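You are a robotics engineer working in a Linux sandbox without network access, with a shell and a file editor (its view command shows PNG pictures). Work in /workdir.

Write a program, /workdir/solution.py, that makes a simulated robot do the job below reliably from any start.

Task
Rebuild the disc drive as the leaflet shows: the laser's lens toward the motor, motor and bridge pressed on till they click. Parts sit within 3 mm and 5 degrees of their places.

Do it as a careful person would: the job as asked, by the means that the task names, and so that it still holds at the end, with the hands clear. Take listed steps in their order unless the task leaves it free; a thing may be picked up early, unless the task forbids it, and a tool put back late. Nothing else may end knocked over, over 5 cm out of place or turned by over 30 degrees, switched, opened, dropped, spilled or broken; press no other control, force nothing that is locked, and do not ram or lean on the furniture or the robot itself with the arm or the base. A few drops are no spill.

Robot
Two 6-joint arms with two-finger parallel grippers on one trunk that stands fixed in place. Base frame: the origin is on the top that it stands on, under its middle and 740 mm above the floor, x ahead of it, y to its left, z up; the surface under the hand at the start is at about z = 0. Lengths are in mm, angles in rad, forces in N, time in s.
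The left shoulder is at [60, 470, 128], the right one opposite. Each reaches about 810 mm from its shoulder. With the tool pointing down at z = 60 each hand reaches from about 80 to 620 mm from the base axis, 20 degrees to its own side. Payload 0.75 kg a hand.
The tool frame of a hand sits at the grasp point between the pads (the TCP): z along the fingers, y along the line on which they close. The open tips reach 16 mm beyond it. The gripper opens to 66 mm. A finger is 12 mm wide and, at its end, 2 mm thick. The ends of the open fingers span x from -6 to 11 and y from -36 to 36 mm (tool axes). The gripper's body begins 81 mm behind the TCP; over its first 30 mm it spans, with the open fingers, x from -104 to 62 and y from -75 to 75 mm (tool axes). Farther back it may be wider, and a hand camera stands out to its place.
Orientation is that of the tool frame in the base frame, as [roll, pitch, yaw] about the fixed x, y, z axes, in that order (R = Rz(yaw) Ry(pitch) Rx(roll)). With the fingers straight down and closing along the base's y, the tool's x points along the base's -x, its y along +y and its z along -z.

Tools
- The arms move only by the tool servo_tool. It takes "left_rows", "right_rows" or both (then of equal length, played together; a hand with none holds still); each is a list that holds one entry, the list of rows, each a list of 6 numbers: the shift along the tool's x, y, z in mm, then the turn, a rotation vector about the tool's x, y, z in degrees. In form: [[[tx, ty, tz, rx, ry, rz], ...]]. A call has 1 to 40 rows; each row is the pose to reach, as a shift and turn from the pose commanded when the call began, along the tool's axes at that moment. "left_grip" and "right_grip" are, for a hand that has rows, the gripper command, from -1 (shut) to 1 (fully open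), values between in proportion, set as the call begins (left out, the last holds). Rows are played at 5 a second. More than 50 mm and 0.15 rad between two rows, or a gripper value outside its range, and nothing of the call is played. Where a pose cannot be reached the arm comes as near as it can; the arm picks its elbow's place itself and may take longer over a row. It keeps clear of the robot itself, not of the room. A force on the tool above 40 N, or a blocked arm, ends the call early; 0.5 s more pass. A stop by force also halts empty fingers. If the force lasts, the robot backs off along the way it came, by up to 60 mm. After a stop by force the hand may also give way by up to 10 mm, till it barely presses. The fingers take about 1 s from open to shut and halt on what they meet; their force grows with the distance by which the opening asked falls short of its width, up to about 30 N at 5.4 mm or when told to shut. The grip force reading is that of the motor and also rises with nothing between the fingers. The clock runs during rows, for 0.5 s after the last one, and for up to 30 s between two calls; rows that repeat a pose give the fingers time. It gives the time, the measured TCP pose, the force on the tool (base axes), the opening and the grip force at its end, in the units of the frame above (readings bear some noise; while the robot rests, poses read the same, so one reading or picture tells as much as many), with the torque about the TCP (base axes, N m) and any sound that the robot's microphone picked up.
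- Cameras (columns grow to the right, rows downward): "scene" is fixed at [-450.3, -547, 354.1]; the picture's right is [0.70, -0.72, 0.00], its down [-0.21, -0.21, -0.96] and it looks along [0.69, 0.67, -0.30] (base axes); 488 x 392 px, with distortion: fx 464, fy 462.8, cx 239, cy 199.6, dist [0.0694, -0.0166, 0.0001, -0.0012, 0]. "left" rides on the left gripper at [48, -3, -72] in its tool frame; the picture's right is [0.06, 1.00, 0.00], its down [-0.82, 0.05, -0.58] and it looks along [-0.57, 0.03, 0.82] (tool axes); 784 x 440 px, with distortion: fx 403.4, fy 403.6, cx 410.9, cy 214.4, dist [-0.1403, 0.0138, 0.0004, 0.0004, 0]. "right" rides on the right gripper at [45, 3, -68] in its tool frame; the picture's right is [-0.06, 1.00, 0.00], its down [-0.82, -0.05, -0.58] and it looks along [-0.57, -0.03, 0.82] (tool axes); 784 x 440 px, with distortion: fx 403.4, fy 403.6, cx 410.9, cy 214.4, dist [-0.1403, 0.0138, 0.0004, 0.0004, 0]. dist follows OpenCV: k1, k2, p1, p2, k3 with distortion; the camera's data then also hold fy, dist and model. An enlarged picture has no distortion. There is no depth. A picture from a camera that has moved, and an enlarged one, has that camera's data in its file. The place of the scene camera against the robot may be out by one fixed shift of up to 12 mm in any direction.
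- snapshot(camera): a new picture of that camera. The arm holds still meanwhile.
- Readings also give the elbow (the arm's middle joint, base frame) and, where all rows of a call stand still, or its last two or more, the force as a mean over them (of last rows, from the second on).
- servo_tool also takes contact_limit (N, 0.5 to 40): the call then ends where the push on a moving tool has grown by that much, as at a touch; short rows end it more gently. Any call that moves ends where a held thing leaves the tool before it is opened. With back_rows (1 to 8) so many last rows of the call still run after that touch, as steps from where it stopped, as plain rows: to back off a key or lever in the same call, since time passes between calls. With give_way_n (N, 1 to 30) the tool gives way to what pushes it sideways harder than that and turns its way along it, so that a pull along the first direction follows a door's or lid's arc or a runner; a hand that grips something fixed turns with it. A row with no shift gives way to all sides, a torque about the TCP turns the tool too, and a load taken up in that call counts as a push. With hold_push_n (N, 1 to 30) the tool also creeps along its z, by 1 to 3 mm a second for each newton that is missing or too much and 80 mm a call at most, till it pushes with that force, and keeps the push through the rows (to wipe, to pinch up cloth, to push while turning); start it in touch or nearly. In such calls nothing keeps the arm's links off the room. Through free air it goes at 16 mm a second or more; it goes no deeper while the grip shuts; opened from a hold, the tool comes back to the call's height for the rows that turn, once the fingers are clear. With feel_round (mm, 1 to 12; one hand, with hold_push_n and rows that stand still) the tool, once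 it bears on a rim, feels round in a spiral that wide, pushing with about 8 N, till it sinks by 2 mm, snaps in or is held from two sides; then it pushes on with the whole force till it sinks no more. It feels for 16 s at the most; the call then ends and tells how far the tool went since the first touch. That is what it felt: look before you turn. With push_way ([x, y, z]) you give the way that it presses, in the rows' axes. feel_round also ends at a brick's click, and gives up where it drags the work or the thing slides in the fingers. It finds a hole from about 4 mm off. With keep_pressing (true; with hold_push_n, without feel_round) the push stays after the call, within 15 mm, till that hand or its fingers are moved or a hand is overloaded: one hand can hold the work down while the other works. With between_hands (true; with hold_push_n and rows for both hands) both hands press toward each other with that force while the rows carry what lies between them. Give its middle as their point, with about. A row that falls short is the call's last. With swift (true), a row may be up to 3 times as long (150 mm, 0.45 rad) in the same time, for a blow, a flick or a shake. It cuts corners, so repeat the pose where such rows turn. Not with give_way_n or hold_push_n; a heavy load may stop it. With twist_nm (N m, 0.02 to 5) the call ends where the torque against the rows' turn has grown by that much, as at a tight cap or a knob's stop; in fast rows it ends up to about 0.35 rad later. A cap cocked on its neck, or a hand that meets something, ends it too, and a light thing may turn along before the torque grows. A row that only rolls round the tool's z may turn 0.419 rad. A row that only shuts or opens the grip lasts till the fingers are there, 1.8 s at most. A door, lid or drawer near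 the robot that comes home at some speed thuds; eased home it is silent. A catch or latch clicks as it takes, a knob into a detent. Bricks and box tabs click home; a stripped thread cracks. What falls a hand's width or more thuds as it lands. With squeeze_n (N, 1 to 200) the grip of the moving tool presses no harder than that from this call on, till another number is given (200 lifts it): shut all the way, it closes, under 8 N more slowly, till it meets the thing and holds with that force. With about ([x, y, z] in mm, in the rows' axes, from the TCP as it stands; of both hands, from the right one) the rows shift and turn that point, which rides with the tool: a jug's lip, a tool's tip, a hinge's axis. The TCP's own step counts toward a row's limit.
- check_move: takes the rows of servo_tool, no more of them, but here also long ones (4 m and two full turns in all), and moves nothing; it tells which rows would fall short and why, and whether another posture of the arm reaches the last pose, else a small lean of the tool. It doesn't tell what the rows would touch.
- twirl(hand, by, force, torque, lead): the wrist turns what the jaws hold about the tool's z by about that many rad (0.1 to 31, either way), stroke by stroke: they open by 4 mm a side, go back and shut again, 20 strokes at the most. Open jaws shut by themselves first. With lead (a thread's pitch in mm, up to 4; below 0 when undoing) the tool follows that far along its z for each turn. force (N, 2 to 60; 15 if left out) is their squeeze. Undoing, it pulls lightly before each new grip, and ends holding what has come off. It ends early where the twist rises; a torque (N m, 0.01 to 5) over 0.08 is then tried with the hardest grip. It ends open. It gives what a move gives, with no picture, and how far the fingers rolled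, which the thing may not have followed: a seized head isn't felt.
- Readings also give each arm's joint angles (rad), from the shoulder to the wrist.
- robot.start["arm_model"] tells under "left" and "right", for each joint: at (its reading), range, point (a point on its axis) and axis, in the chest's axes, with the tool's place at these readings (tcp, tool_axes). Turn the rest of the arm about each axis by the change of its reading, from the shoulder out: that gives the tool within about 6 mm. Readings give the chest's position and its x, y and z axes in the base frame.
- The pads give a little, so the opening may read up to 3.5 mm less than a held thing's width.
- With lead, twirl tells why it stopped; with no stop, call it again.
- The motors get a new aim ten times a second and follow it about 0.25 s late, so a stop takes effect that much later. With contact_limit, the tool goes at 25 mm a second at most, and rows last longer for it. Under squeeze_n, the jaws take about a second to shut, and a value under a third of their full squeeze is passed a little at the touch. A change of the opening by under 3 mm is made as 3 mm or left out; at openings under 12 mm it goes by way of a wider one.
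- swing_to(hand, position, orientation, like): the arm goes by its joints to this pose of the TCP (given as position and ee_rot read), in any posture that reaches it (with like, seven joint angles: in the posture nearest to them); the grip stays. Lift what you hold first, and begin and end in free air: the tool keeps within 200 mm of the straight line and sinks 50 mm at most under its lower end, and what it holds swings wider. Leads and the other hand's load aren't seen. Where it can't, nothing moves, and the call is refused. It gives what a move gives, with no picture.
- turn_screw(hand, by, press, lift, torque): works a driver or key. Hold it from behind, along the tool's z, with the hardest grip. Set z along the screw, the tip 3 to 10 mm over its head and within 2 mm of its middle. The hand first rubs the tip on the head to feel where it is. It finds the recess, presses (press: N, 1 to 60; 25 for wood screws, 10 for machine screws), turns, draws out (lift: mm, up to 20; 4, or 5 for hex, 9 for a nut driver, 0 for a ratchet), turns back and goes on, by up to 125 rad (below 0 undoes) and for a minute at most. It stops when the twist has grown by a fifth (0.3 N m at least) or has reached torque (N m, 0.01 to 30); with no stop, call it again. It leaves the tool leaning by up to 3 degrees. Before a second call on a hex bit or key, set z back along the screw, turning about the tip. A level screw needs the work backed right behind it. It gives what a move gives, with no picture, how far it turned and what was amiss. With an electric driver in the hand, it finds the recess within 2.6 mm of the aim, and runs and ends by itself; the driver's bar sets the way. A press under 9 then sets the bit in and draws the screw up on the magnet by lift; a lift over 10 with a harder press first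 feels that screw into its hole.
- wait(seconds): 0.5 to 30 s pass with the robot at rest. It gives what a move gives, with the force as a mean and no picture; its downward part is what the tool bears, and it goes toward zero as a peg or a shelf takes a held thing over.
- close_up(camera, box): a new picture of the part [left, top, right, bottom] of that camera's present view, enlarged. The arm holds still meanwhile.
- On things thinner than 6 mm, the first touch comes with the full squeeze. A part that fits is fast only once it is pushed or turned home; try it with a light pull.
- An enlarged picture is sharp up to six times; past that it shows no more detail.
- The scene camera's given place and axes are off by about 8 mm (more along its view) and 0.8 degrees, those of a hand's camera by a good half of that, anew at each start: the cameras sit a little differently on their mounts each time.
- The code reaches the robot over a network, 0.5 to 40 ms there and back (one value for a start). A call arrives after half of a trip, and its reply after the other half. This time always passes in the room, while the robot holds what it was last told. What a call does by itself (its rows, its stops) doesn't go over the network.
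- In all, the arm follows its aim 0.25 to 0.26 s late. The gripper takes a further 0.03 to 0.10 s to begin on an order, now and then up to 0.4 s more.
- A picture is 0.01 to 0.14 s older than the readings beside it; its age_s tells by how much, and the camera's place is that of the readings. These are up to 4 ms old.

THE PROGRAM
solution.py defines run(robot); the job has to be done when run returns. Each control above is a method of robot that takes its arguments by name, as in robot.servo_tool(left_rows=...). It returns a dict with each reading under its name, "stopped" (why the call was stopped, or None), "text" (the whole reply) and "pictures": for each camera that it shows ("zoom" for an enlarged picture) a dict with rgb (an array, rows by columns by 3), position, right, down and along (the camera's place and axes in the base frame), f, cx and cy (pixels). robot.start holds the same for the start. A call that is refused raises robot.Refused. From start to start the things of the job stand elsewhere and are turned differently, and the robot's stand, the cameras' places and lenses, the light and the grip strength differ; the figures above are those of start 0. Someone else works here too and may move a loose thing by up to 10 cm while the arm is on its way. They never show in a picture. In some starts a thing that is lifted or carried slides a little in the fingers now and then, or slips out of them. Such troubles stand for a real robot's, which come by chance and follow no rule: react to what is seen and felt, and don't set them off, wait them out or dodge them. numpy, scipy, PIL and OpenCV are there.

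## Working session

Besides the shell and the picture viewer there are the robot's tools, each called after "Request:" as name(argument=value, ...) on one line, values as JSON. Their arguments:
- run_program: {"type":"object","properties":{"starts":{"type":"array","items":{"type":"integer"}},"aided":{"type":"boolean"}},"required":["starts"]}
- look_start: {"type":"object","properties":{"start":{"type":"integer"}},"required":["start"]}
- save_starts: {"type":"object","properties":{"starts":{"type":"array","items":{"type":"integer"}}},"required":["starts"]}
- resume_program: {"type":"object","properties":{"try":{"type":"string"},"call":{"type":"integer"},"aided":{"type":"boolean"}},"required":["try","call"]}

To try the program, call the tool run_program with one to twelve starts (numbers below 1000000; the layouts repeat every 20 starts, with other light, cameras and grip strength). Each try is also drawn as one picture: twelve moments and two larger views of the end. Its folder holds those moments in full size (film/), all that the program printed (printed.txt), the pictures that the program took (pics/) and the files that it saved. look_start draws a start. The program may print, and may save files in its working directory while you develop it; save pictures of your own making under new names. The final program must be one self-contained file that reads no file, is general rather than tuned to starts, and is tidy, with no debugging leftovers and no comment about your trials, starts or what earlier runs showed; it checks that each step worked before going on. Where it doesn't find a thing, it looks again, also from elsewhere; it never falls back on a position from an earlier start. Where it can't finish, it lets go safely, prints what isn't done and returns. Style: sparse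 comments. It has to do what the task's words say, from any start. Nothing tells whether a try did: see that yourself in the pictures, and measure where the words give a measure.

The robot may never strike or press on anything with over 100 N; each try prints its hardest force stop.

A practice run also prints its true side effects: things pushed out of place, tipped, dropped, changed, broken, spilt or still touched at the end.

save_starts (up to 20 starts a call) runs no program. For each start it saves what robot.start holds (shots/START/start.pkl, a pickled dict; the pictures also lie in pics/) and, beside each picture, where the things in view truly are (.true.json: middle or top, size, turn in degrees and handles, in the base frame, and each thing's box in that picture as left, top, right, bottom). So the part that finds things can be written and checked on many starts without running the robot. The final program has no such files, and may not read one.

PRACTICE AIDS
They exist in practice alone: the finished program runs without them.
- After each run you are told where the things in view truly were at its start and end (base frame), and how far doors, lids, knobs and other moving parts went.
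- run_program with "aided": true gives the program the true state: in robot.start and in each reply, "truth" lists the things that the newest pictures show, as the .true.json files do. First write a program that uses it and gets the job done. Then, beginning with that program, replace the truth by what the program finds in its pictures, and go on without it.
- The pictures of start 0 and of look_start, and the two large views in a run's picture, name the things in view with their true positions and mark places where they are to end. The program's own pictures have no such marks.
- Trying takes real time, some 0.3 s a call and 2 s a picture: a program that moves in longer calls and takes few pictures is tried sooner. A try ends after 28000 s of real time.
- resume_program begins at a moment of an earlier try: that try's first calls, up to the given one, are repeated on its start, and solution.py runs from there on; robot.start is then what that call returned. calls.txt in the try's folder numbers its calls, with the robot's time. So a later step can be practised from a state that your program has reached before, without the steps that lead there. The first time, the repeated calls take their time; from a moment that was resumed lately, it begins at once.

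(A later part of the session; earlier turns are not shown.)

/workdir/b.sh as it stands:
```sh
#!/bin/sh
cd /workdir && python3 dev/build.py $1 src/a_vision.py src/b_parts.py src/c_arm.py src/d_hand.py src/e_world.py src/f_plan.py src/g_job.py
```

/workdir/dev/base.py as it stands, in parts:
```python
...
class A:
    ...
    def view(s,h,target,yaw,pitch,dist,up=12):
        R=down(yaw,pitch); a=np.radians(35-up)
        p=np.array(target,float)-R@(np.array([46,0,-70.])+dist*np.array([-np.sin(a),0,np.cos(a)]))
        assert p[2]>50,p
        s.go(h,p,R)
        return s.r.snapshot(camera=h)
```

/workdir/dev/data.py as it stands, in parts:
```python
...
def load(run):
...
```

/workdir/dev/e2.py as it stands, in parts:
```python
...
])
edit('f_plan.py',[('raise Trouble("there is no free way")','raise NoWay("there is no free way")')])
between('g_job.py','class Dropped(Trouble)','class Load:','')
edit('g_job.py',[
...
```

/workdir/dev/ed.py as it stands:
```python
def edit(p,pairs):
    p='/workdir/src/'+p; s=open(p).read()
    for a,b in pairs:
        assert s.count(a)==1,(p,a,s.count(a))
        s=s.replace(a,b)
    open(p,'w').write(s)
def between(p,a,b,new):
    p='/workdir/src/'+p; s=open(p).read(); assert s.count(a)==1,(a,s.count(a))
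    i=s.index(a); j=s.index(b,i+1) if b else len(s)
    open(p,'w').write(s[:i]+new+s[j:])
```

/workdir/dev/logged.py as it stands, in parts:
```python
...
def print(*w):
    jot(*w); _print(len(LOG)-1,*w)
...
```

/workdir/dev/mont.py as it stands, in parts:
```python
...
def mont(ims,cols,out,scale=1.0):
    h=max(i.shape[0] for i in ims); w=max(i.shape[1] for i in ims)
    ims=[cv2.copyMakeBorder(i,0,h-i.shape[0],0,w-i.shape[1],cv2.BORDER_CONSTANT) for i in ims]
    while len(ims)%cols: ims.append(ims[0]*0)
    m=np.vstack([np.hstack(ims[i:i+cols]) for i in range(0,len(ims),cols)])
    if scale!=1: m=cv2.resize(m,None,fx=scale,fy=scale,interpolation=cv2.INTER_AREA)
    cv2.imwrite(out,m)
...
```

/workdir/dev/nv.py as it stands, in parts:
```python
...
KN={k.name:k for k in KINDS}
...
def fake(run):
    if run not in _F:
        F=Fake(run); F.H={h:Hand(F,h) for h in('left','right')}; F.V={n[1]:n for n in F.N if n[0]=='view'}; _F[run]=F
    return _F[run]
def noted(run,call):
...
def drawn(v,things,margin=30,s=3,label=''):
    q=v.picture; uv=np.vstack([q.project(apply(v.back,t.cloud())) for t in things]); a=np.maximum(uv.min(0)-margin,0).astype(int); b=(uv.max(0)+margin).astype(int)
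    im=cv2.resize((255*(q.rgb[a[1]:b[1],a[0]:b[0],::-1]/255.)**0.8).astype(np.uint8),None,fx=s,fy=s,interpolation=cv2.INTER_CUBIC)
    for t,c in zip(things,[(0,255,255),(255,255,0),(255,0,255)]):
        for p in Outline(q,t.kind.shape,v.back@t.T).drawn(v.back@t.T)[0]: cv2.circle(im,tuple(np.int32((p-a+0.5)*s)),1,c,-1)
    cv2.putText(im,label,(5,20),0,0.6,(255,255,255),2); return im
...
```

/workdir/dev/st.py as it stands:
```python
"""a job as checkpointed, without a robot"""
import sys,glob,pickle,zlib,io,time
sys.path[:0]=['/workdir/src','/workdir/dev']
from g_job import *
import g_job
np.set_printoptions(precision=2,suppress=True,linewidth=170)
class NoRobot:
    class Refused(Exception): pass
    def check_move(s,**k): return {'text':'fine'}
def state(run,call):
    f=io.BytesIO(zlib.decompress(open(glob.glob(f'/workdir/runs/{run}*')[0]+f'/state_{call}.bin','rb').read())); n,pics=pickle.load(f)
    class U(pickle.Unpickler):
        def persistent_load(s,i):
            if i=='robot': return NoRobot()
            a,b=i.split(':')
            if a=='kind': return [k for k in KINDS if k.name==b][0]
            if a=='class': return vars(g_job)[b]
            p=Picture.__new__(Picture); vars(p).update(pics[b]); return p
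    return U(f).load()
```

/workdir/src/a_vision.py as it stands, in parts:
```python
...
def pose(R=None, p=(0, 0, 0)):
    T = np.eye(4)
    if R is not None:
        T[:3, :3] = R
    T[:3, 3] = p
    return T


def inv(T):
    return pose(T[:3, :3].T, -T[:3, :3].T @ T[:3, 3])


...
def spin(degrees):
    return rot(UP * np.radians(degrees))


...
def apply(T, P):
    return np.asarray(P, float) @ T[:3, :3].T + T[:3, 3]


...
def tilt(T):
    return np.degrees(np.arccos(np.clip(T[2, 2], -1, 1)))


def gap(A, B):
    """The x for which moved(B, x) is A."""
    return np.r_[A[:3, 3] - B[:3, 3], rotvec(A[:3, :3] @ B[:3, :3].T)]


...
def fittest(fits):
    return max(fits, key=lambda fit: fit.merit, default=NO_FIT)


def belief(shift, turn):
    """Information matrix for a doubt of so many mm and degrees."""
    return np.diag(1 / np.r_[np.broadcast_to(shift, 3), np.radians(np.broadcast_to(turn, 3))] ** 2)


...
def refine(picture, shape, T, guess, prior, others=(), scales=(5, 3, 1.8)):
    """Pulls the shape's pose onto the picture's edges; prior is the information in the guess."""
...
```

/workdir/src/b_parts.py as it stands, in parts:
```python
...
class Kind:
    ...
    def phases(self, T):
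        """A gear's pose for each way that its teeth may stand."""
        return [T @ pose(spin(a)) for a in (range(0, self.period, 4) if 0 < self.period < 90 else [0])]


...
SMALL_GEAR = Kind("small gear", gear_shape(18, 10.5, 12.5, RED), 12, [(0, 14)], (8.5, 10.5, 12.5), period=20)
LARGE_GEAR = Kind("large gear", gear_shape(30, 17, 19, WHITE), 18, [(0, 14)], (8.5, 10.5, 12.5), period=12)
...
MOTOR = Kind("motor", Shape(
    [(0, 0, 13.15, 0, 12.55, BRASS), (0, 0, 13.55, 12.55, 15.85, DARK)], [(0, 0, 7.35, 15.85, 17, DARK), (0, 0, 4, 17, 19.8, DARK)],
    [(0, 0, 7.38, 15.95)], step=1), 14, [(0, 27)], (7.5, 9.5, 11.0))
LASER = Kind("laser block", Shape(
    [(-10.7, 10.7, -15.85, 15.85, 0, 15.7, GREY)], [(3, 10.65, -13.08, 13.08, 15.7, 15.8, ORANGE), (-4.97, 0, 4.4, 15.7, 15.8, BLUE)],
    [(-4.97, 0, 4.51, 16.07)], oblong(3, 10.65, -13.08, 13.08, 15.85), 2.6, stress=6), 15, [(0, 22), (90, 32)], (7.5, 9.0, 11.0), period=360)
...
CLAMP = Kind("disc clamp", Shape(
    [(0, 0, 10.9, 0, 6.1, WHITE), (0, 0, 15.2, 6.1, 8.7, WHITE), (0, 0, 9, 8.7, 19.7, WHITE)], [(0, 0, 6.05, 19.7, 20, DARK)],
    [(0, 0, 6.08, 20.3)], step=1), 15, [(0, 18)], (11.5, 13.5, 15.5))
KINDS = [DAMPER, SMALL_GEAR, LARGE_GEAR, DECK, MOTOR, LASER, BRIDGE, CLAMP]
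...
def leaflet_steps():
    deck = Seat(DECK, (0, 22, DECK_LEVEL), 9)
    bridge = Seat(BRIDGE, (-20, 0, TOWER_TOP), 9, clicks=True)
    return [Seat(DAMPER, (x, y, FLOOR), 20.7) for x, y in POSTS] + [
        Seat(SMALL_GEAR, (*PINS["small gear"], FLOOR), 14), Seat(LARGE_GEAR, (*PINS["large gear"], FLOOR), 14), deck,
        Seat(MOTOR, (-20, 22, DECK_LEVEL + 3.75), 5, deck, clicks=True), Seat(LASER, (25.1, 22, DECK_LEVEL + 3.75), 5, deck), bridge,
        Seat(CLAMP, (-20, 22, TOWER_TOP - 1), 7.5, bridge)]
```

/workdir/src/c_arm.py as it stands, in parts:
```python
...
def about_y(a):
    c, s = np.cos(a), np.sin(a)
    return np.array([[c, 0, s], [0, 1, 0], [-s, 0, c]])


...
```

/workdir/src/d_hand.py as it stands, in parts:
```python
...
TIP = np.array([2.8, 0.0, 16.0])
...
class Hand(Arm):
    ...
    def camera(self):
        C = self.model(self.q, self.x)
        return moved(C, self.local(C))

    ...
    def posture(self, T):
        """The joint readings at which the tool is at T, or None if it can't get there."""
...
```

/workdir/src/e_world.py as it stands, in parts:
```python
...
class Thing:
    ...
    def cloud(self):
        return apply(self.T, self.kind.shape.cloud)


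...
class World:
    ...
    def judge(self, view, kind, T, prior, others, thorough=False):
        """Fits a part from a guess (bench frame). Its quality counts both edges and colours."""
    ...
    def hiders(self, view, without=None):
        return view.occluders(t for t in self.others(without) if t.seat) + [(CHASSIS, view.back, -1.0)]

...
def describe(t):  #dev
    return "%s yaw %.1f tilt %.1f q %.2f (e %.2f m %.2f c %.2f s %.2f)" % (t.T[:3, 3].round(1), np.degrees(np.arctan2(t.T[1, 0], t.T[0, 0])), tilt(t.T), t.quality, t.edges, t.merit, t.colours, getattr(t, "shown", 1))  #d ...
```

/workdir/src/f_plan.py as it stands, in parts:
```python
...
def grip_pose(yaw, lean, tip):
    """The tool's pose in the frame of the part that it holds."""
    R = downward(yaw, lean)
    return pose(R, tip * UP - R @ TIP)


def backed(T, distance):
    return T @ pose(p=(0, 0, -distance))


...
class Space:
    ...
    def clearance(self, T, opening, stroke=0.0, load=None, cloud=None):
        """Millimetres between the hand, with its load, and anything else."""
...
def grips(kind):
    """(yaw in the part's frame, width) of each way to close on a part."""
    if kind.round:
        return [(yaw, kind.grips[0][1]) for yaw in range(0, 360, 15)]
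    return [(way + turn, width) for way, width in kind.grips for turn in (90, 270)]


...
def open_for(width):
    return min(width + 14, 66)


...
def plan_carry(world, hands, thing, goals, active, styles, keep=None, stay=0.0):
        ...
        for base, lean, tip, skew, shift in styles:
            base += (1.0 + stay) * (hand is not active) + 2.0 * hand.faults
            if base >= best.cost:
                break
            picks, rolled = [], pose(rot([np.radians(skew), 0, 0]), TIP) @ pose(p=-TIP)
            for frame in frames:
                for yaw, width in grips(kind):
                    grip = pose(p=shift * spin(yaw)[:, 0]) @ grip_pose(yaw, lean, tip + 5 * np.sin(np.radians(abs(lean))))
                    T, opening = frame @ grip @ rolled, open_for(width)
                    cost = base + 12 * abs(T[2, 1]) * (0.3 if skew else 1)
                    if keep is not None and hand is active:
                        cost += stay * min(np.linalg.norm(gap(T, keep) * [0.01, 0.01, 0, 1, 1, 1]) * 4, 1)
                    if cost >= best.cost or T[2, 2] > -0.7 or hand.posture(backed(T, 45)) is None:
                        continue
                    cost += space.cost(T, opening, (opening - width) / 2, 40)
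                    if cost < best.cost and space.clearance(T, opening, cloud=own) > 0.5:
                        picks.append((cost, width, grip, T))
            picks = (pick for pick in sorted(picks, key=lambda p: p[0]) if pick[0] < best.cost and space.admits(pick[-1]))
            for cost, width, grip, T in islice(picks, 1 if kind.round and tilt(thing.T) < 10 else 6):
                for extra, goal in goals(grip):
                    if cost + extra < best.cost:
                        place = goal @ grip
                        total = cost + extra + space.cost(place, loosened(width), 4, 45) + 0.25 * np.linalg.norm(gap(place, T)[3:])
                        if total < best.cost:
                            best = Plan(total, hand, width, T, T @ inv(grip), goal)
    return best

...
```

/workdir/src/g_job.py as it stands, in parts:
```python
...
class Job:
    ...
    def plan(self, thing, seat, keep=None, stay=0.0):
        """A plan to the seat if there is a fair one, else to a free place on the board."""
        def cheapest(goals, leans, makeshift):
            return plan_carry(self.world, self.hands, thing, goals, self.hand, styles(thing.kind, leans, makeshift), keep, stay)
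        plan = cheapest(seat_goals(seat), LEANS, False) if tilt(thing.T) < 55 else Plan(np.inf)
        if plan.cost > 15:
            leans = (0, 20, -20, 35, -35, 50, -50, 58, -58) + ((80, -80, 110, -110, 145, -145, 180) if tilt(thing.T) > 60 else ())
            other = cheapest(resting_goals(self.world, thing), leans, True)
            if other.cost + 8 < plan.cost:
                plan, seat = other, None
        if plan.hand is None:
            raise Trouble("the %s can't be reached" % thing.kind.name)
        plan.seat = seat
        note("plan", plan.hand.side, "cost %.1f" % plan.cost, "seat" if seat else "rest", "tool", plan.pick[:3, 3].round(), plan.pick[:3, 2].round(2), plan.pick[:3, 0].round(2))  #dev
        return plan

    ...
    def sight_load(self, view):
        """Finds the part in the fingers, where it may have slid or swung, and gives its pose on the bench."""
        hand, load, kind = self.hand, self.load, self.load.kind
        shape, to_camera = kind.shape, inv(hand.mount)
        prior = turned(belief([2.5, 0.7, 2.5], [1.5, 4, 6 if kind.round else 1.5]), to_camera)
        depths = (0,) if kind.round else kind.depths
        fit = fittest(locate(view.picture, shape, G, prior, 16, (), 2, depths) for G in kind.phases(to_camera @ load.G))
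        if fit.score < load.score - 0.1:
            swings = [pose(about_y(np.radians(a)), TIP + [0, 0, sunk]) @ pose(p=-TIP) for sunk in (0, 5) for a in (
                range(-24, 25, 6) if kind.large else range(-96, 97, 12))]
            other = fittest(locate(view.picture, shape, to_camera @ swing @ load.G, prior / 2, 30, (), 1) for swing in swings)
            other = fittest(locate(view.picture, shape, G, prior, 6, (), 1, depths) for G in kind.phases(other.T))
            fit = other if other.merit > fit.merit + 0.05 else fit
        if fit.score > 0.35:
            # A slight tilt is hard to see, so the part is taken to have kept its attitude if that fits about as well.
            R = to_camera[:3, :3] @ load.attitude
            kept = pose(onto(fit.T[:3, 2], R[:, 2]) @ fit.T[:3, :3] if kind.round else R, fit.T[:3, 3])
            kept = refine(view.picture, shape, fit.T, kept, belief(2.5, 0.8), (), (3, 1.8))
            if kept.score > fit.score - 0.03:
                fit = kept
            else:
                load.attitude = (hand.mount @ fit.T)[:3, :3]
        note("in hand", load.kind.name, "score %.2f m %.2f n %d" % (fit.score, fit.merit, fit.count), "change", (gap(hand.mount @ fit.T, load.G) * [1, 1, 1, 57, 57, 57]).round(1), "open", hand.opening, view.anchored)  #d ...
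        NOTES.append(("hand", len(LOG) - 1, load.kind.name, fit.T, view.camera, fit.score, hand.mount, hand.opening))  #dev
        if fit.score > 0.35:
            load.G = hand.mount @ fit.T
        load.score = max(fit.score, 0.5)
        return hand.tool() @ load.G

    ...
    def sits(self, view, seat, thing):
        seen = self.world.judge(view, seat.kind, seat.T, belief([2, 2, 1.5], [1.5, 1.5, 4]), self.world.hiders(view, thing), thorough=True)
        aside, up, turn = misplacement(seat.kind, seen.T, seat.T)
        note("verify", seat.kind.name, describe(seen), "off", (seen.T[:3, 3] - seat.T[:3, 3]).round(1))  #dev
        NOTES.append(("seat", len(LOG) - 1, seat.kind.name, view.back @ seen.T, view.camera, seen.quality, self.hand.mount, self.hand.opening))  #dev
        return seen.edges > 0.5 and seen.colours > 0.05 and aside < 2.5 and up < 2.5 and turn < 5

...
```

```bash
cd /workdir/dev && cat > t_s1.py <<'E'
from nv import *
ims=[]; seat=leaflet_steps()[8]
for d in sorted(glob.glob('/workdir/runs/018_*')):
    run=os.path.basename(d); F=fake(run)
    for n in F.N:
        if n[0]=='seat' and n[2]=='laser block':
            v,W=noted(run,n[1]); t=Thing(LASER,v.camera@n[3]); H=W.hiders(v)
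            lv=W.judge(v,LASER,seat.T,belief([2,2,1.5],[0.4,0.4,4]),H,thorough=True)
            fr=W.judge(v,LASER,seat.T,belief([2,2,1.5],[1.5,1.5,4]),H,thorough=True)
            print(run[-3:],n[1],describe(fr),'|',describe(lv))
            if tilt(fr.T)>3.5: ims+=[drawn(v,[fr],s=4,label=run[-3:]),drawn(v,[lv],s=4,label='level')]
mont(ims[:8],4,'../view/a.png')
E
python3 t_s1.py | sed 's/  */ /g'
```

```text
101 347 [24.4 22.4 26.7] yaw 0.2 tilt 1.8 q 0.67 (e 0.92 m 0.89 c 0.52 s 0.95) | [23.9 22.4 27.2] yaw 0.1 tilt 0.5 q 0.65 (e 0.91 m 0.89 c 0.51 s 0.94)
116 421 [24.6 22.5 26.1] yaw -0.7 tilt 2.3 q 0.40 (e 0.91 m 0.86 c 0.20 s 0.95) | [23.9 22.3 25.6] yaw -0.4 tilt 0.5 q 0.38 (e 0.90 m 0.85 c 0.18 s 0.95)
117 413 [25.3 22.2 26.2] yaw -0.1 tilt 2.5 q 0.37 (e 0.91 m 0.86 c 0.17 s 0.94) | [24.6 22.1 25.9] yaw 0.1 tilt 0.6 q 0.38 (e 0.88 m 0.84 c 0.19 s 0.94)
118 1978 [25.6 21.1 26.9] yaw -0.5 tilt 5.2 q 0.65 (e 0.93 m 0.87 c 0.48 s 0.96) | [24.2 21.1 28.1] yaw -0.6 tilt 1.2 q 0.61 (e 0.87 m 0.83 c 0.48 s 0.96)
118 2004 [24.8 23. 28.1] yaw -0.2 tilt 2.3 q 0.60 (e 0.89 m 0.85 c 0.46 s 0.96) | [24.5 22.5 27.8] yaw -0.4 tilt 0.4 q 0.61 (e 0.89 m 0.86 c 0.47 s 0.97)
119 348 [24.5 21.8 27.3] yaw 0.1 tilt 1.8 q 0.59 (e 0.88 m 0.85 c 0.45 s 0.96) | [24.1 21. 28.1] yaw -0.2 tilt 0.2 q 0.57 (e 0.86 m 0.82 c 0.44 s 0.96)
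120 426 [24.5 21. 26.5] yaw -0.1 tilt 2.4 q 0.69 (e 0.96 m 0.95 c 0.52 s 0.96) | [23.9 21. 26.9] yaw -0.2 tilt 0.8 q 0.68 (e 0.95 m 0.92 c 0.51 s 0.95)
123 401 [25. 22.8 26.8] yaw 1.0 tilt 4.6 q 0.66 (e 0.92 m 0.86 c 0.51 s 0.96) | [23.6 22.6 26.3] yaw 0.7 tilt 0.4 q 0.62 (e 0.87 m 0.85 c 0.51 s 0.95)
124 334 [25.4 22.6 26.8] yaw 0.4 tilt 1.2 q 0.66 (e 0.93 m 0.91 c 0.50 s 0.95) | [25.2 22.5 27. ] yaw 0.3 tilt 0.4 q 0.66 (e 0.93 m 0.90 c 0.50 s 0.96)
130 323 [26.3 21.6 26.7] yaw 0.0 tilt 5.5 q 0.64 (e 0.93 m 0.87 c 0.48 s 0.96) | [24.7 21.5 26.3] yaw -0.4 tilt 0.5 q 0.61 (e 0.87 m 0.87 c 0.48 s 0.95)
130 354 [25.1 21.7 25.2] yaw -0.7 tilt 2.1 q 0.59 (e 0.82 m 0.81 c 0.51 s 0.97) | [25.2 22.3 25.8] yaw -0.7 tilt 0.5 q 0.56 (e 0.81 m 0.80 c 0.48 s 0.97)
132 366 [26.6 22.9 26.6] yaw -0.0 tilt 2.5 q 0.65 (e 0.92 m 0.88 c 0.49 s 0.97) | [25.8 22.9 27.3] yaw 0.0 tilt 0.8 q 0.62 (e 0.90 m 0.85 c 0.48 s 0.95)
133 493 [25.3 21.3 28.5] yaw 0.0 tilt 2.3 q 0.60 (e 0.89 m 0.87 c 0.45 s 0.97) | [24.9 21.8 28. ] yaw 0.2 tilt 0.5 q 0.59 (e 0.87 m 0.86 c 0.45 s 0.97)
135 356 [24.7 22.1 26.2] yaw 0.4 tilt 2.2 q 0.38 (e 0.91 m 0.85 c 0.17 s 0.95) | [24. 22. 25.8] yaw 0.6 tilt 0.5 q 0.37 (e 0.89 m 0.84 c 0.17 s 0.95)
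```

View /workdir/view/a.png

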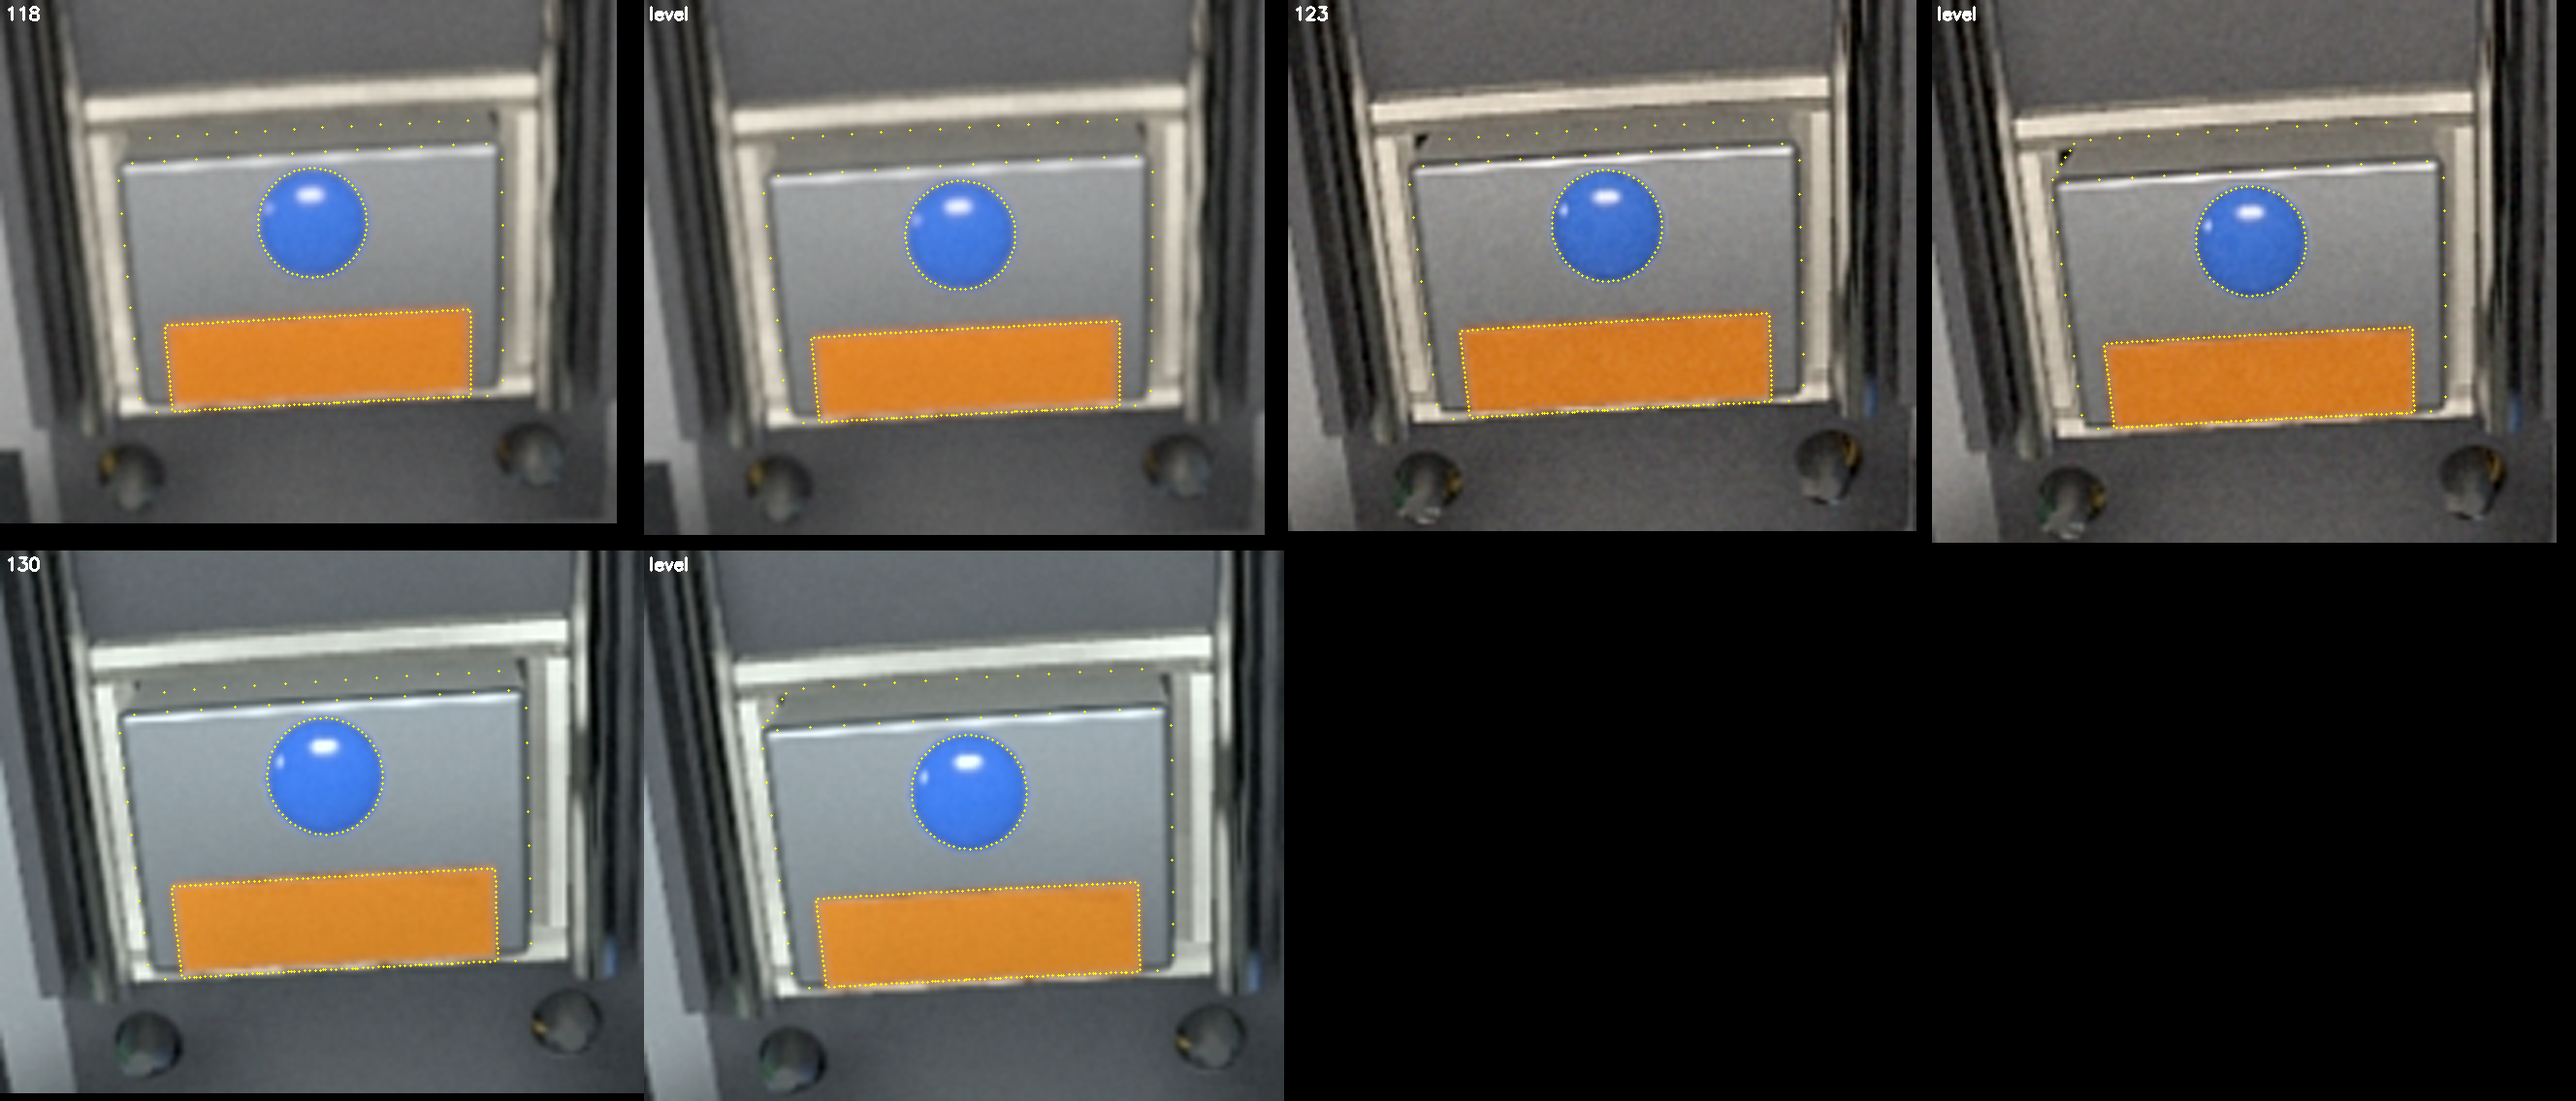

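```bash
cd /workdir/dev && cat > t_h1.py <<'E'
from nv import *
for d in sorted(glob.glob('/workdir/runs/018_*')):
    run=os.path.basename(d); F=fake(run); last=None
    for n in F.N:
        if n[0]!='hand': continue
        _,c,name,T,cam,score,mount,op=n
        if last and last[2]==name and c-last[1]<=5:
            k=KN[name]; x=gap(mount@T,last[6]@last[3])
            if np.linalg.norm(x[:3])>1.1:
                v,W=noted(run,c); G=inv(mount)@last[6]@last[3]
                st=fittest(refine(v.picture,k.shape,g,g,belief(0.15,0.4),(),(3,1.8)) for g in k.phases(G))
                nxt=[m for m in F.N if m[0]=='hand' and m[2]==name and c<m[1]<=c+5][:1]
                print(run[-3:],c,name,'prev %.2f now %.2f stay %.2f'%(last[5],score,st.score),(x*[1,1,1,57,57,57]).round(1),'next',[(gap(m[6]@m[3],mount@T)[:3].round(1),round(m[5],2)) for m in nxt])
        last=n
E
python3 t_h1.py | sed 's/  */ /g; s/array//g'
```

```text
101 66 damper prev 0.62 now 0.53 stay 0.48 [ 0.9 0.3 -1.5 0.1 -0.2 -0.5] next []
101 88 damper prev 0.69 now 0.64 stay 0.62 [ 0.6 0. -1. 0.1 -0.2 -0.5] next [(([ 0.3, 0. , -0.4]), 0.68)]
101 283 motor prev 0.66 now 0.56 stay 0.57 [ 0.7 0.4 -2.6 -0.5 -1.2 -0.4] next [(([ 0.4, 0.1, -1.4]), 0.52)]
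101 285 motor prev 0.56 now 0.52 stay 0.55 [ 0.4 0.1 -1.4 -0.1 -0.6 -11.6] next [(([-1.3, -0.5, 4.1]), 0.81)]
101 289 motor prev 0.52 now 0.81 stay 0.52 [-1.3 -0.5 4.1 0.8 1.2 -0.2] next []
116 71 damper prev 0.63 now 0.70 stay 0.65 [ 0.9 0.1 -1.5 -0.1 -0.3 -0. ] next [(([ 0.1, 0. , -0.3]), 0.63)]
116 253 damper prev 0.70 now 0.77 stay 0.72 [ 0.2 1.3 -1.1 -1.3 -2.2 -9.8] next [(([-0.2, 0.2, 0.4]), 0.76)]
116 259 damper prev 0.76 now 0.96 stay 0.85 [ 0.8 0.2 -2. -0.4 -0.9 0.6] next []
116 408 laser block prev 0.90 now 0.91 stay 0.90 [ 0.9 0.2 -0.7 -0.7 1.7 -0.4] next [(([-0.9, -0.1, 0.7]), 0.9)]
116 410 laser block prev 0.91 now 0.90 stay 0.87 [-0.9 -0.1 0.7 0.4 -1.7 0.3] next [(([ 0., 0., -0.]), 0.9)]
116 417 laser block prev 0.90 now 0.90 stay 0.85 [ 0.8 0.1 -1. -0.3 2.1 -0.3] next []
117 56 damper prev 0.74 now 0.70 stay 0.58 [ 0.9 0.1 -1. 0.1 3. -0.9] next [(([ 0.3, 0. , -0.5]), 0.53)]
117 158 damper prev 0.74 now 0.69 stay 0.51 [ 0.9 0.1 -2.8 0. -1.7 0. ] next []
117 248 damper prev 0.75 now 0.86 stay 0.79 [ 0.7 0.1 -1.3 0.6 -0.2 2.1] next [(([-0.1, -0. , 0.2]), 0.92)]
117 387 laser block prev 0.86 now 0.87 stay 0.87 [ 1.1 0.1 -0.7 -0.4 2.2 -0.3] next [(([-1.1, -0.2, 0.7]), 0.87)]
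117 389 laser block prev 0.87 now 0.87 stay 0.83 [-1.1 -0.2 0.7 0.6 -2.2 0.3] next [(([-0.1, 0.1, 0.1]), 0.87)]
118 59 damper prev 0.61 now 0.60 stay 0.50 [ 0.2 -0.1 1.7 -0. 0.1 0.3] next [(([-0.1, -0. , 0.2]), 0.6)]
118 73 damper prev 0.63 now 0.62 stay 0.11 [ 1.1 0.2 -5.1 0.4 0.1 -0.1] next []
118 127 damper prev 0.68 now 0.66 stay 0.62 [ 0.5 0.1 -1.1 -0.1 -0.5 0.1] next []
118 148 damper prev 0.59 now 0.71 stay 0.70 [ 0.5 0.1 -1.1 -0.1 -0.3 0. ] next [(([ 0. , -0. , -0.1]), 0.74)]
119 65 damper prev 0.71 now 0.71 stay 0.66 [ 0.7 0.1 -1.3 -0. 0.4 0.1] next []
119 185 damper prev 0.70 now 0.69 stay 0.64 [ 0.8 0.2 -1.5 -0.9 -0.1 0.2] next []
119 330 laser block prev 0.81 now 0.80 stay 0.79 [ 0.8 0.1 -1.2 -0.1 0.5 -0. ] next [(([-0.2, 0. , 0.3]), 0.79)]
119 336 laser block prev 0.79 now 0.80 stay 0.78 [-0.6 -0.3 0.9 0.4 -0.1 -0.4] next [(([ 0.5, 0.2, -0.8]), 0.81)]
119 344 laser block prev 0.80 now 0.79 stay 0.79 [ 0.6 0.1 -1.1 0. 0.4 -0.1] next []
120 64 damper prev 0.61 now 0.64 stay 0.57 [ 0.8 0.1 -1.4 0.2 0. -0.6] next []
120 150 damper prev 0.66 now 0.63 stay 0.53 [ 0.6 0.3 -1.6 -0.7 1.1 -4.9] next [(([-0.3, -0.2, 0.6]), 0.7)]
120 157 damper prev 0.67 now 0.76 stay 0.49 [ 1.7 0.1 -3.6 0.3 2. 1.8] next []
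123 97 damper prev 0.73 now 0.92 stay 0.83 [ 0.7 0.2 -1.5 0.6 0.1 0. ] next []
123 155 damper prev 0.66 now 0.84 stay 0.81 [ 0.5 0.1 -1. 0.1 -0.1 -0. ] next [(([ 0.2, 0. , -0.6]), 0.81)]
123 260 damper prev 0.75 now 0.78 stay 0.73 [ 0.5 0.1 -1.2 0.3 0. -0. ] next [(([ 0.1, 0.1, -0.3]), 0.71)]
123 397 laser block prev 0.95 now 0.89 stay 0.89 [ 0.8 -0. -0.9 0.3 1.5 0.2] next []
124 56 damper prev 0.71 now 0.66 stay 0.62 [ 0.6 0.2 -1.3 -0.2 -0.4 -0.2] next []
124 89 damper prev 0.59 now 0.65 stay 0.60 [ 1. 0.1 -2. 0.6 -0.4 -0.2] next []
130 78 damper prev 0.59 now 0.80 stay 0.72 [ 0.8 0.2 -1.5 0.8 0.6 -0.3] next [(([-0.1, 0.1, 0.1]), 0.86)]
130 121 damper prev 0.67 now 0.78 stay 0.64 [ 0.9 0.2 -1.5 -0.8 1.3 0.4] next [(([ 0.3, 0. , -0.7]), 0.73)]
130 350 laser block prev 0.80 now 0.80 stay 0.76 [ 1.6 0.1 -1.7 -0.4 2.4 0.4] next []
133 53 damper prev 0.71 now 0.77 stay 0.43 [ 0.9 -0. -1.1 -0.2 4.5 0.2] next [(([ 0.4, -0. , -0.4]), 0.79)]
133 71 damper prev 0.78 now 0.83 stay 0.38 [ 2.3 0.1 -3.8 -0.2 11.6 0.8] next [(([-0.3, -0. , 0.5]), 0.78)]
133 108 damper prev 0.73 now 0.64 stay 0.45 [ 1. 0. -1.1 -0.3 8.6 2.1] next []
133 198 damper prev 0.65 now 0.78 stay 0.72 [ 0.8 0. -1.6 -0.3 -0.1 0.1] next [(([ 0.1, 0.1, -0.2]), 0.83)]
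133 489 laser block prev 0.84 now 0.85 stay 0.83 [ 1.7 -0.1 -2.1 0.2 2.6 -0.4] next []
135 59 damper prev 0.67 now 0.79 stay 0.74 [ 0.3 0. -1.2 -0.2 -1.4 -0.1] next [(([ 0.4, 0.2, -1. ]), 0.72)]
135 61 damper prev 0.79 now 0.72 stay 0.70 [ 0.4 0.2 -1. -0.2 -0.4 -0.1] next []
135 92 damper prev 0.60 now 0.76 stay 0.68 [ 0.8 0.2 -1.7 0.5 -0.5 -0.1] next [(([-0., -0., -0.]), 0.84)]
135 146 damper prev 0.71 now 0.72 stay 0.67 [ 0.9 0.3 -2.1 0.1 -0.5 -0.1] next []
135 187 damper prev 0.72 now 0.70 stay 0.24 [ 0.7 -0. -1.8 -0.4 3.8 0.5] next [(([ 0.7, 0.2, -1.3]), 0.69)]
135 189 damper prev 0.70 now 0.69 stay 0.69 [ 0.7 0.2 -1.3 -0. -0.3 -0.2] next [(([-0. , -0. , 0.1]), 0.68)]
135 352 laser block prev 0.91 now 0.91 stay 0.88 [ 1. 0.4 -0.9 -1.2 1.9 -0.5] next []
```

```bash
cd /workdir/dev && python3 - <<'E'
from ed import *
edit('f_plan.py',[
('''def backed(T, distance):''','''def spanned(kind, grip, width):
    """The width that the fingers close on, which may be a rim's; 0 if they would only just catch that rim."""
    P = apply(inv(grip), kind.shape.cloud)
    outside = np.max([P[:, 2] - 16, P[:, 0] + 0.2 * P[:, 2] - 10.9, 0.365 * P[:, 2] - P[:, 0] - 7.9], axis=0)
    least, most = (2 * np.abs(P[outside < margin, 1]).max(initial=width / 2) for margin in (-3, 1))
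    return width if most < width + 3 else least * (most < least + 3)


def backed(T, distance):'''),
('''                    T, opening = frame @ grip @ rolled, open_for(width)
                    cost = base''','''                    T = frame @ grip @ rolled
                    cost = base'''),
('''                    if cost >= best.cost or T[2, 2] > -0.7 or hand.posture(backed(T, 45)) is None:
                        continue
                    cost += space.cost(T, opening, (opening - width) / 2, 40)
                    if cost < best.cost and space.clearance(T, opening, cloud=own) > 0.5:
''','''                    if cost >= best.cost or T[2, 2] > -0.7 or hand.posture(backed(T, 45)) is None:
                        continue
                    width = spanned(kind, grip, width) if abs(lean) > 45 else width
                    opening = open_for(width)
                    cost += space.cost(T, opening, (opening - width) / 2, 40)
                    if width and cost < best.cost and space.clearance(T, opening, cloud=own) > 0.5:
''')])
edit('g_job.py',[
('''        if fit.score > 0.35:
            # A slight tilt is hard to see, so the part is taken to have kept its attitude if that fits about as well.
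''','''        still = fittest(refine(view.picture, shape, G, G, belief(0.3, 0.5), (), (3, 1.8)) for G in kind.phases(to_camera @ load.G))
        if still.score > fit.score - 0.01:
            fit = still
        elif fit.score > 0.35:
            # A slight tilt is hard to see, so the part is taken to have kept its attitude if that fits about as well.
'''),
('''aside < 2.5 and up < 2.5 and turn < 5''','''aside < 2.5 and up < 2.5 and turn < (4 if seat.kind.large else 8)''')])
E
cat > t_p1.py <<'E'
from st import *
import glob,os
for k in KINDS:
    print(k.name,[(lean,[round(float(spanned(k,grip_pose(grips(k)[0][0],lean,tip+5*np.sin(np.radians(abs(lean)))),grips(k)[0][1]))) for tip in k.tips]) for lean in (50,-50,58,-58,80,-80,110,-110,145,-145,180)])
job=state('018_start124',int(sorted(os.path.basename(f)[6:-4] for f in glob.glob('/workdir/runs/018_start124/state_*'))[0] ) )
W=job.world
for k in (SMALL_GEAR,LARGE_GEAR,CLAMP,MOTOR,LASER):
    t=[x for x in W.things if x.kind is k][0]; seat=[s for s in job.seats if s.kind is k][0]; T0=t.T
    for a in (180,{SMALL_GEAR:113,LARGE_GEAR:134,CLAMP:110}.get(k,90)):
      for w in (0,100):
        R=spin(w)@about_y(np.radians(a)); t.T=pose(R,np.r_[T0[:2,3],8-(k.shape.cloud@R[2]).min()]); t0=time.time()
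        try:
            import io,contextlib
            with contextlib.redirect_stdout(io.StringIO()): p=job.plan(t,seat)
            print(k.name,a,w,'cost %.1f'%p.cost,'width %.1f'%p.width,'tool tilt %.0f'%(180-tilt(p.pick)),'goal tilt %.0f'%tilt(p.goal),'tip z %.1f'%apply(p.pick,TIP)[2],'%.1fs'%(time.time()-t0))
        except Trouble as e: print(k.name,a,w,e)
    t.T=T0
E
python3 t_p1.py
```

```text
damper [(50, [14, 14, 14]), (-50, [14, 14, 14]), (58, [14, 14, 14]), (-58, [14, 14, 14]), (80, [14, 14, 14]), (-80, [14, 14, 14]), (110, [14, 14, 14]), (-110, [14, 14, 14]), (145, [14, 14, 14]), (-145, [14, 14, 14]), (180, [14, 14, 14])]
small gear [(50, [14, 14, 14]), (-50, [14, 14, 14]), (58, [14, 14, 14]), (-58, [14, 14, 14]), (80, [14, 14, 14]), (-80, [14, 14, 14]), (110, [0, 0, 14]), (-110, [0, 0, 0]), (145, [25, 25, 23]), (-145, [25, 25, 25]), (180, [25, 25, 25])]
large gear [(50, [14, 14, 14]), (-50, [14, 14, 14]), (58, [14, 14, 14]), (-58, [14, 14, 14]), (80, [14, 14, 14]), (-80, [14, 14, 14]), (110, [0, 0, 0]), (-110, [0, 0, 0]), (145, [38, 38, 37]), (-145, [38, 38, 38]), (180, [38, 38, 38])]
deck [(50, [56, 56, 56]), (-50, [56, 56, 56]), (58, [56, 56, 56]), (-58, [56, 56, 56]), (80, [56, 56, 56]), (-80, [56, 56, 56]), (110, [56, 56, 56]), (-110, [56, 56, 56]), (145, [56, 56, 56]), (-145, [56, 56, 56]), (180, [56, 56, 56])]
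motor [(50, [27, 27, 27]), (-50, [27, 27, 27]), (58, [27, 27, 27]), (-58, [27, 27, 27]), (80, [27, 27, 27]), (-80, [27, 27, 27]), (110, [27, 27, 27]), (-110, [27, 27, 27]), (145, [27, 27, 27]), (-145, [27, 27, 27]), (180, [27, 27, 27])]
laser block [(50, [22, 22, 22]), (-50, [22, 22, 22]), (58, [22, 22, 22]), (-58, [22, 22, 22]), (80, [22, 22, 22]), (-80, [22, 22, 22]), (110, [22, 22, 22]), (-110, [22, 22, 22]), (145, [22, 22, 22]), (-145, [22, 22, 22]), (180, [22, 22, 22])]
bridge [(50, [40, 40, 40]), (-50, [40, 40, 40]), (58, [40, 40, 40]), (-58, [40, 40, 40]), (80, [40, 40, 40]), (-80, [40, 40, 40]), (110, [40, 40, 40]), (-110, [40, 40, 40]), (145, [40, 40, 40]), (-145, [40, 40, 40]), (180, [40, 40, 40])]
disc clamp [(50, [18, 18, 18]), (-50, [18, 18, 18]), (58, [18, 18, 18]), (-58, [18, 18, 18]), (80, [18, 18, 18]), (-80, [18, 18, 18]), (110, [0, 0, 0]), (-110, [0, 0, 0]), (145, [30, 30, 30]), (-145, [30, 30, 30]), (180, [30, 30, 30])]
small gear 180 0 cost 28.3 width 24.6 tool tilt 35 goal tilt 111 tip z 13.6 3.2s
small gear 180 100 cost 28.4 width 24.6 tool tilt 35 goal tilt 111 tip z 13.6 3.1s
small gear 113 0 cost 41.3 width 24.6 tool tilt 32 goal tilt 125 tip z 17.0 1.8s
small gear 113 100 cost 16.5 width 14.0 tool tilt 33 goal tilt 46 tip z 16.2 0.8s
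large gear 180 0 cost 28.3 width 37.8 tool tilt 35 goal tilt 111 tip z 13.6 2.7s
large gear 180 100 cost 28.3 width 37.9 tool tilt 35 goal tilt 111 tip z 13.6 3.2s
large gear 134 0 cost 30.4 width 34.7 tool tilt 26 goal tilt 76 tip z 16.0 2.1s
large gear 134 100 cost 28.4 width 34.7 tool tilt 26 goal tilt 76 tip z 16.0 2.3s
disc clamp 180 0 cost 30.0 width 30.4 tool tilt 35 goal tilt 111 tip z 13.9 5.4s
disc clamp 180 100 cost 29.2 width 30.4 tool tilt 35 goal tilt 111 tip z 13.9 5.2s
disc clamp 110 0 cost 23.6 width 18.0 tool tilt 33 goal tilt 46 tip z 19.6 2.5s
disc clamp 110 100 cost 25.5 width 18.0 tool tilt 35 goal tilt 46 tip z 19.6 2.8s
motor 180 0 cost 27.1 width 27.0 tool tilt 35 goal tilt 111 tip z 17.4 3.5s
motor 180 100 cost 27.1 width 27.0 tool tilt 35 goal tilt 111 tip z 17.4 3.9s
motor 90 0 cost 10.6 width 27.0 tool tilt 32 goal tilt 24 tip z 21.6 0.6s
motor 90 100 cost 17.4 width 27.0 tool tilt 35 goal tilt 24 tip z 21.6 1.7s
laser block 180 0 cost 28.1 width 22.0 tool tilt 35 goal tilt 111 tip z 13.7 0.7s
laser block 180 100 cost 28.2 width 32.0 tool tilt 35 goal tilt 111 tip z 13.7 0.7s
laser block 90 0 cost 10.4 width 32.0 tool tilt 40 goal tilt 16 tip z 18.7 0.2s
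laser block 90 100 cost 9.5 width 32.0 tool tilt 40 goal tilt 16 tip z 18.7 0.2s
```

```bash
cd /workdir && sed -i 's/^DROPS=0/DROPS=3/' dev/logged.py && ./b.sh && rm -rf dev/old/src_019 && cp -r src dev/old/src_019 && python3 -c "import ast;ast.parse(open('solution.py').read())" && grep -n "^DROPS" solution.py
```

```text
2137 lines
2115:DROPS=3
```

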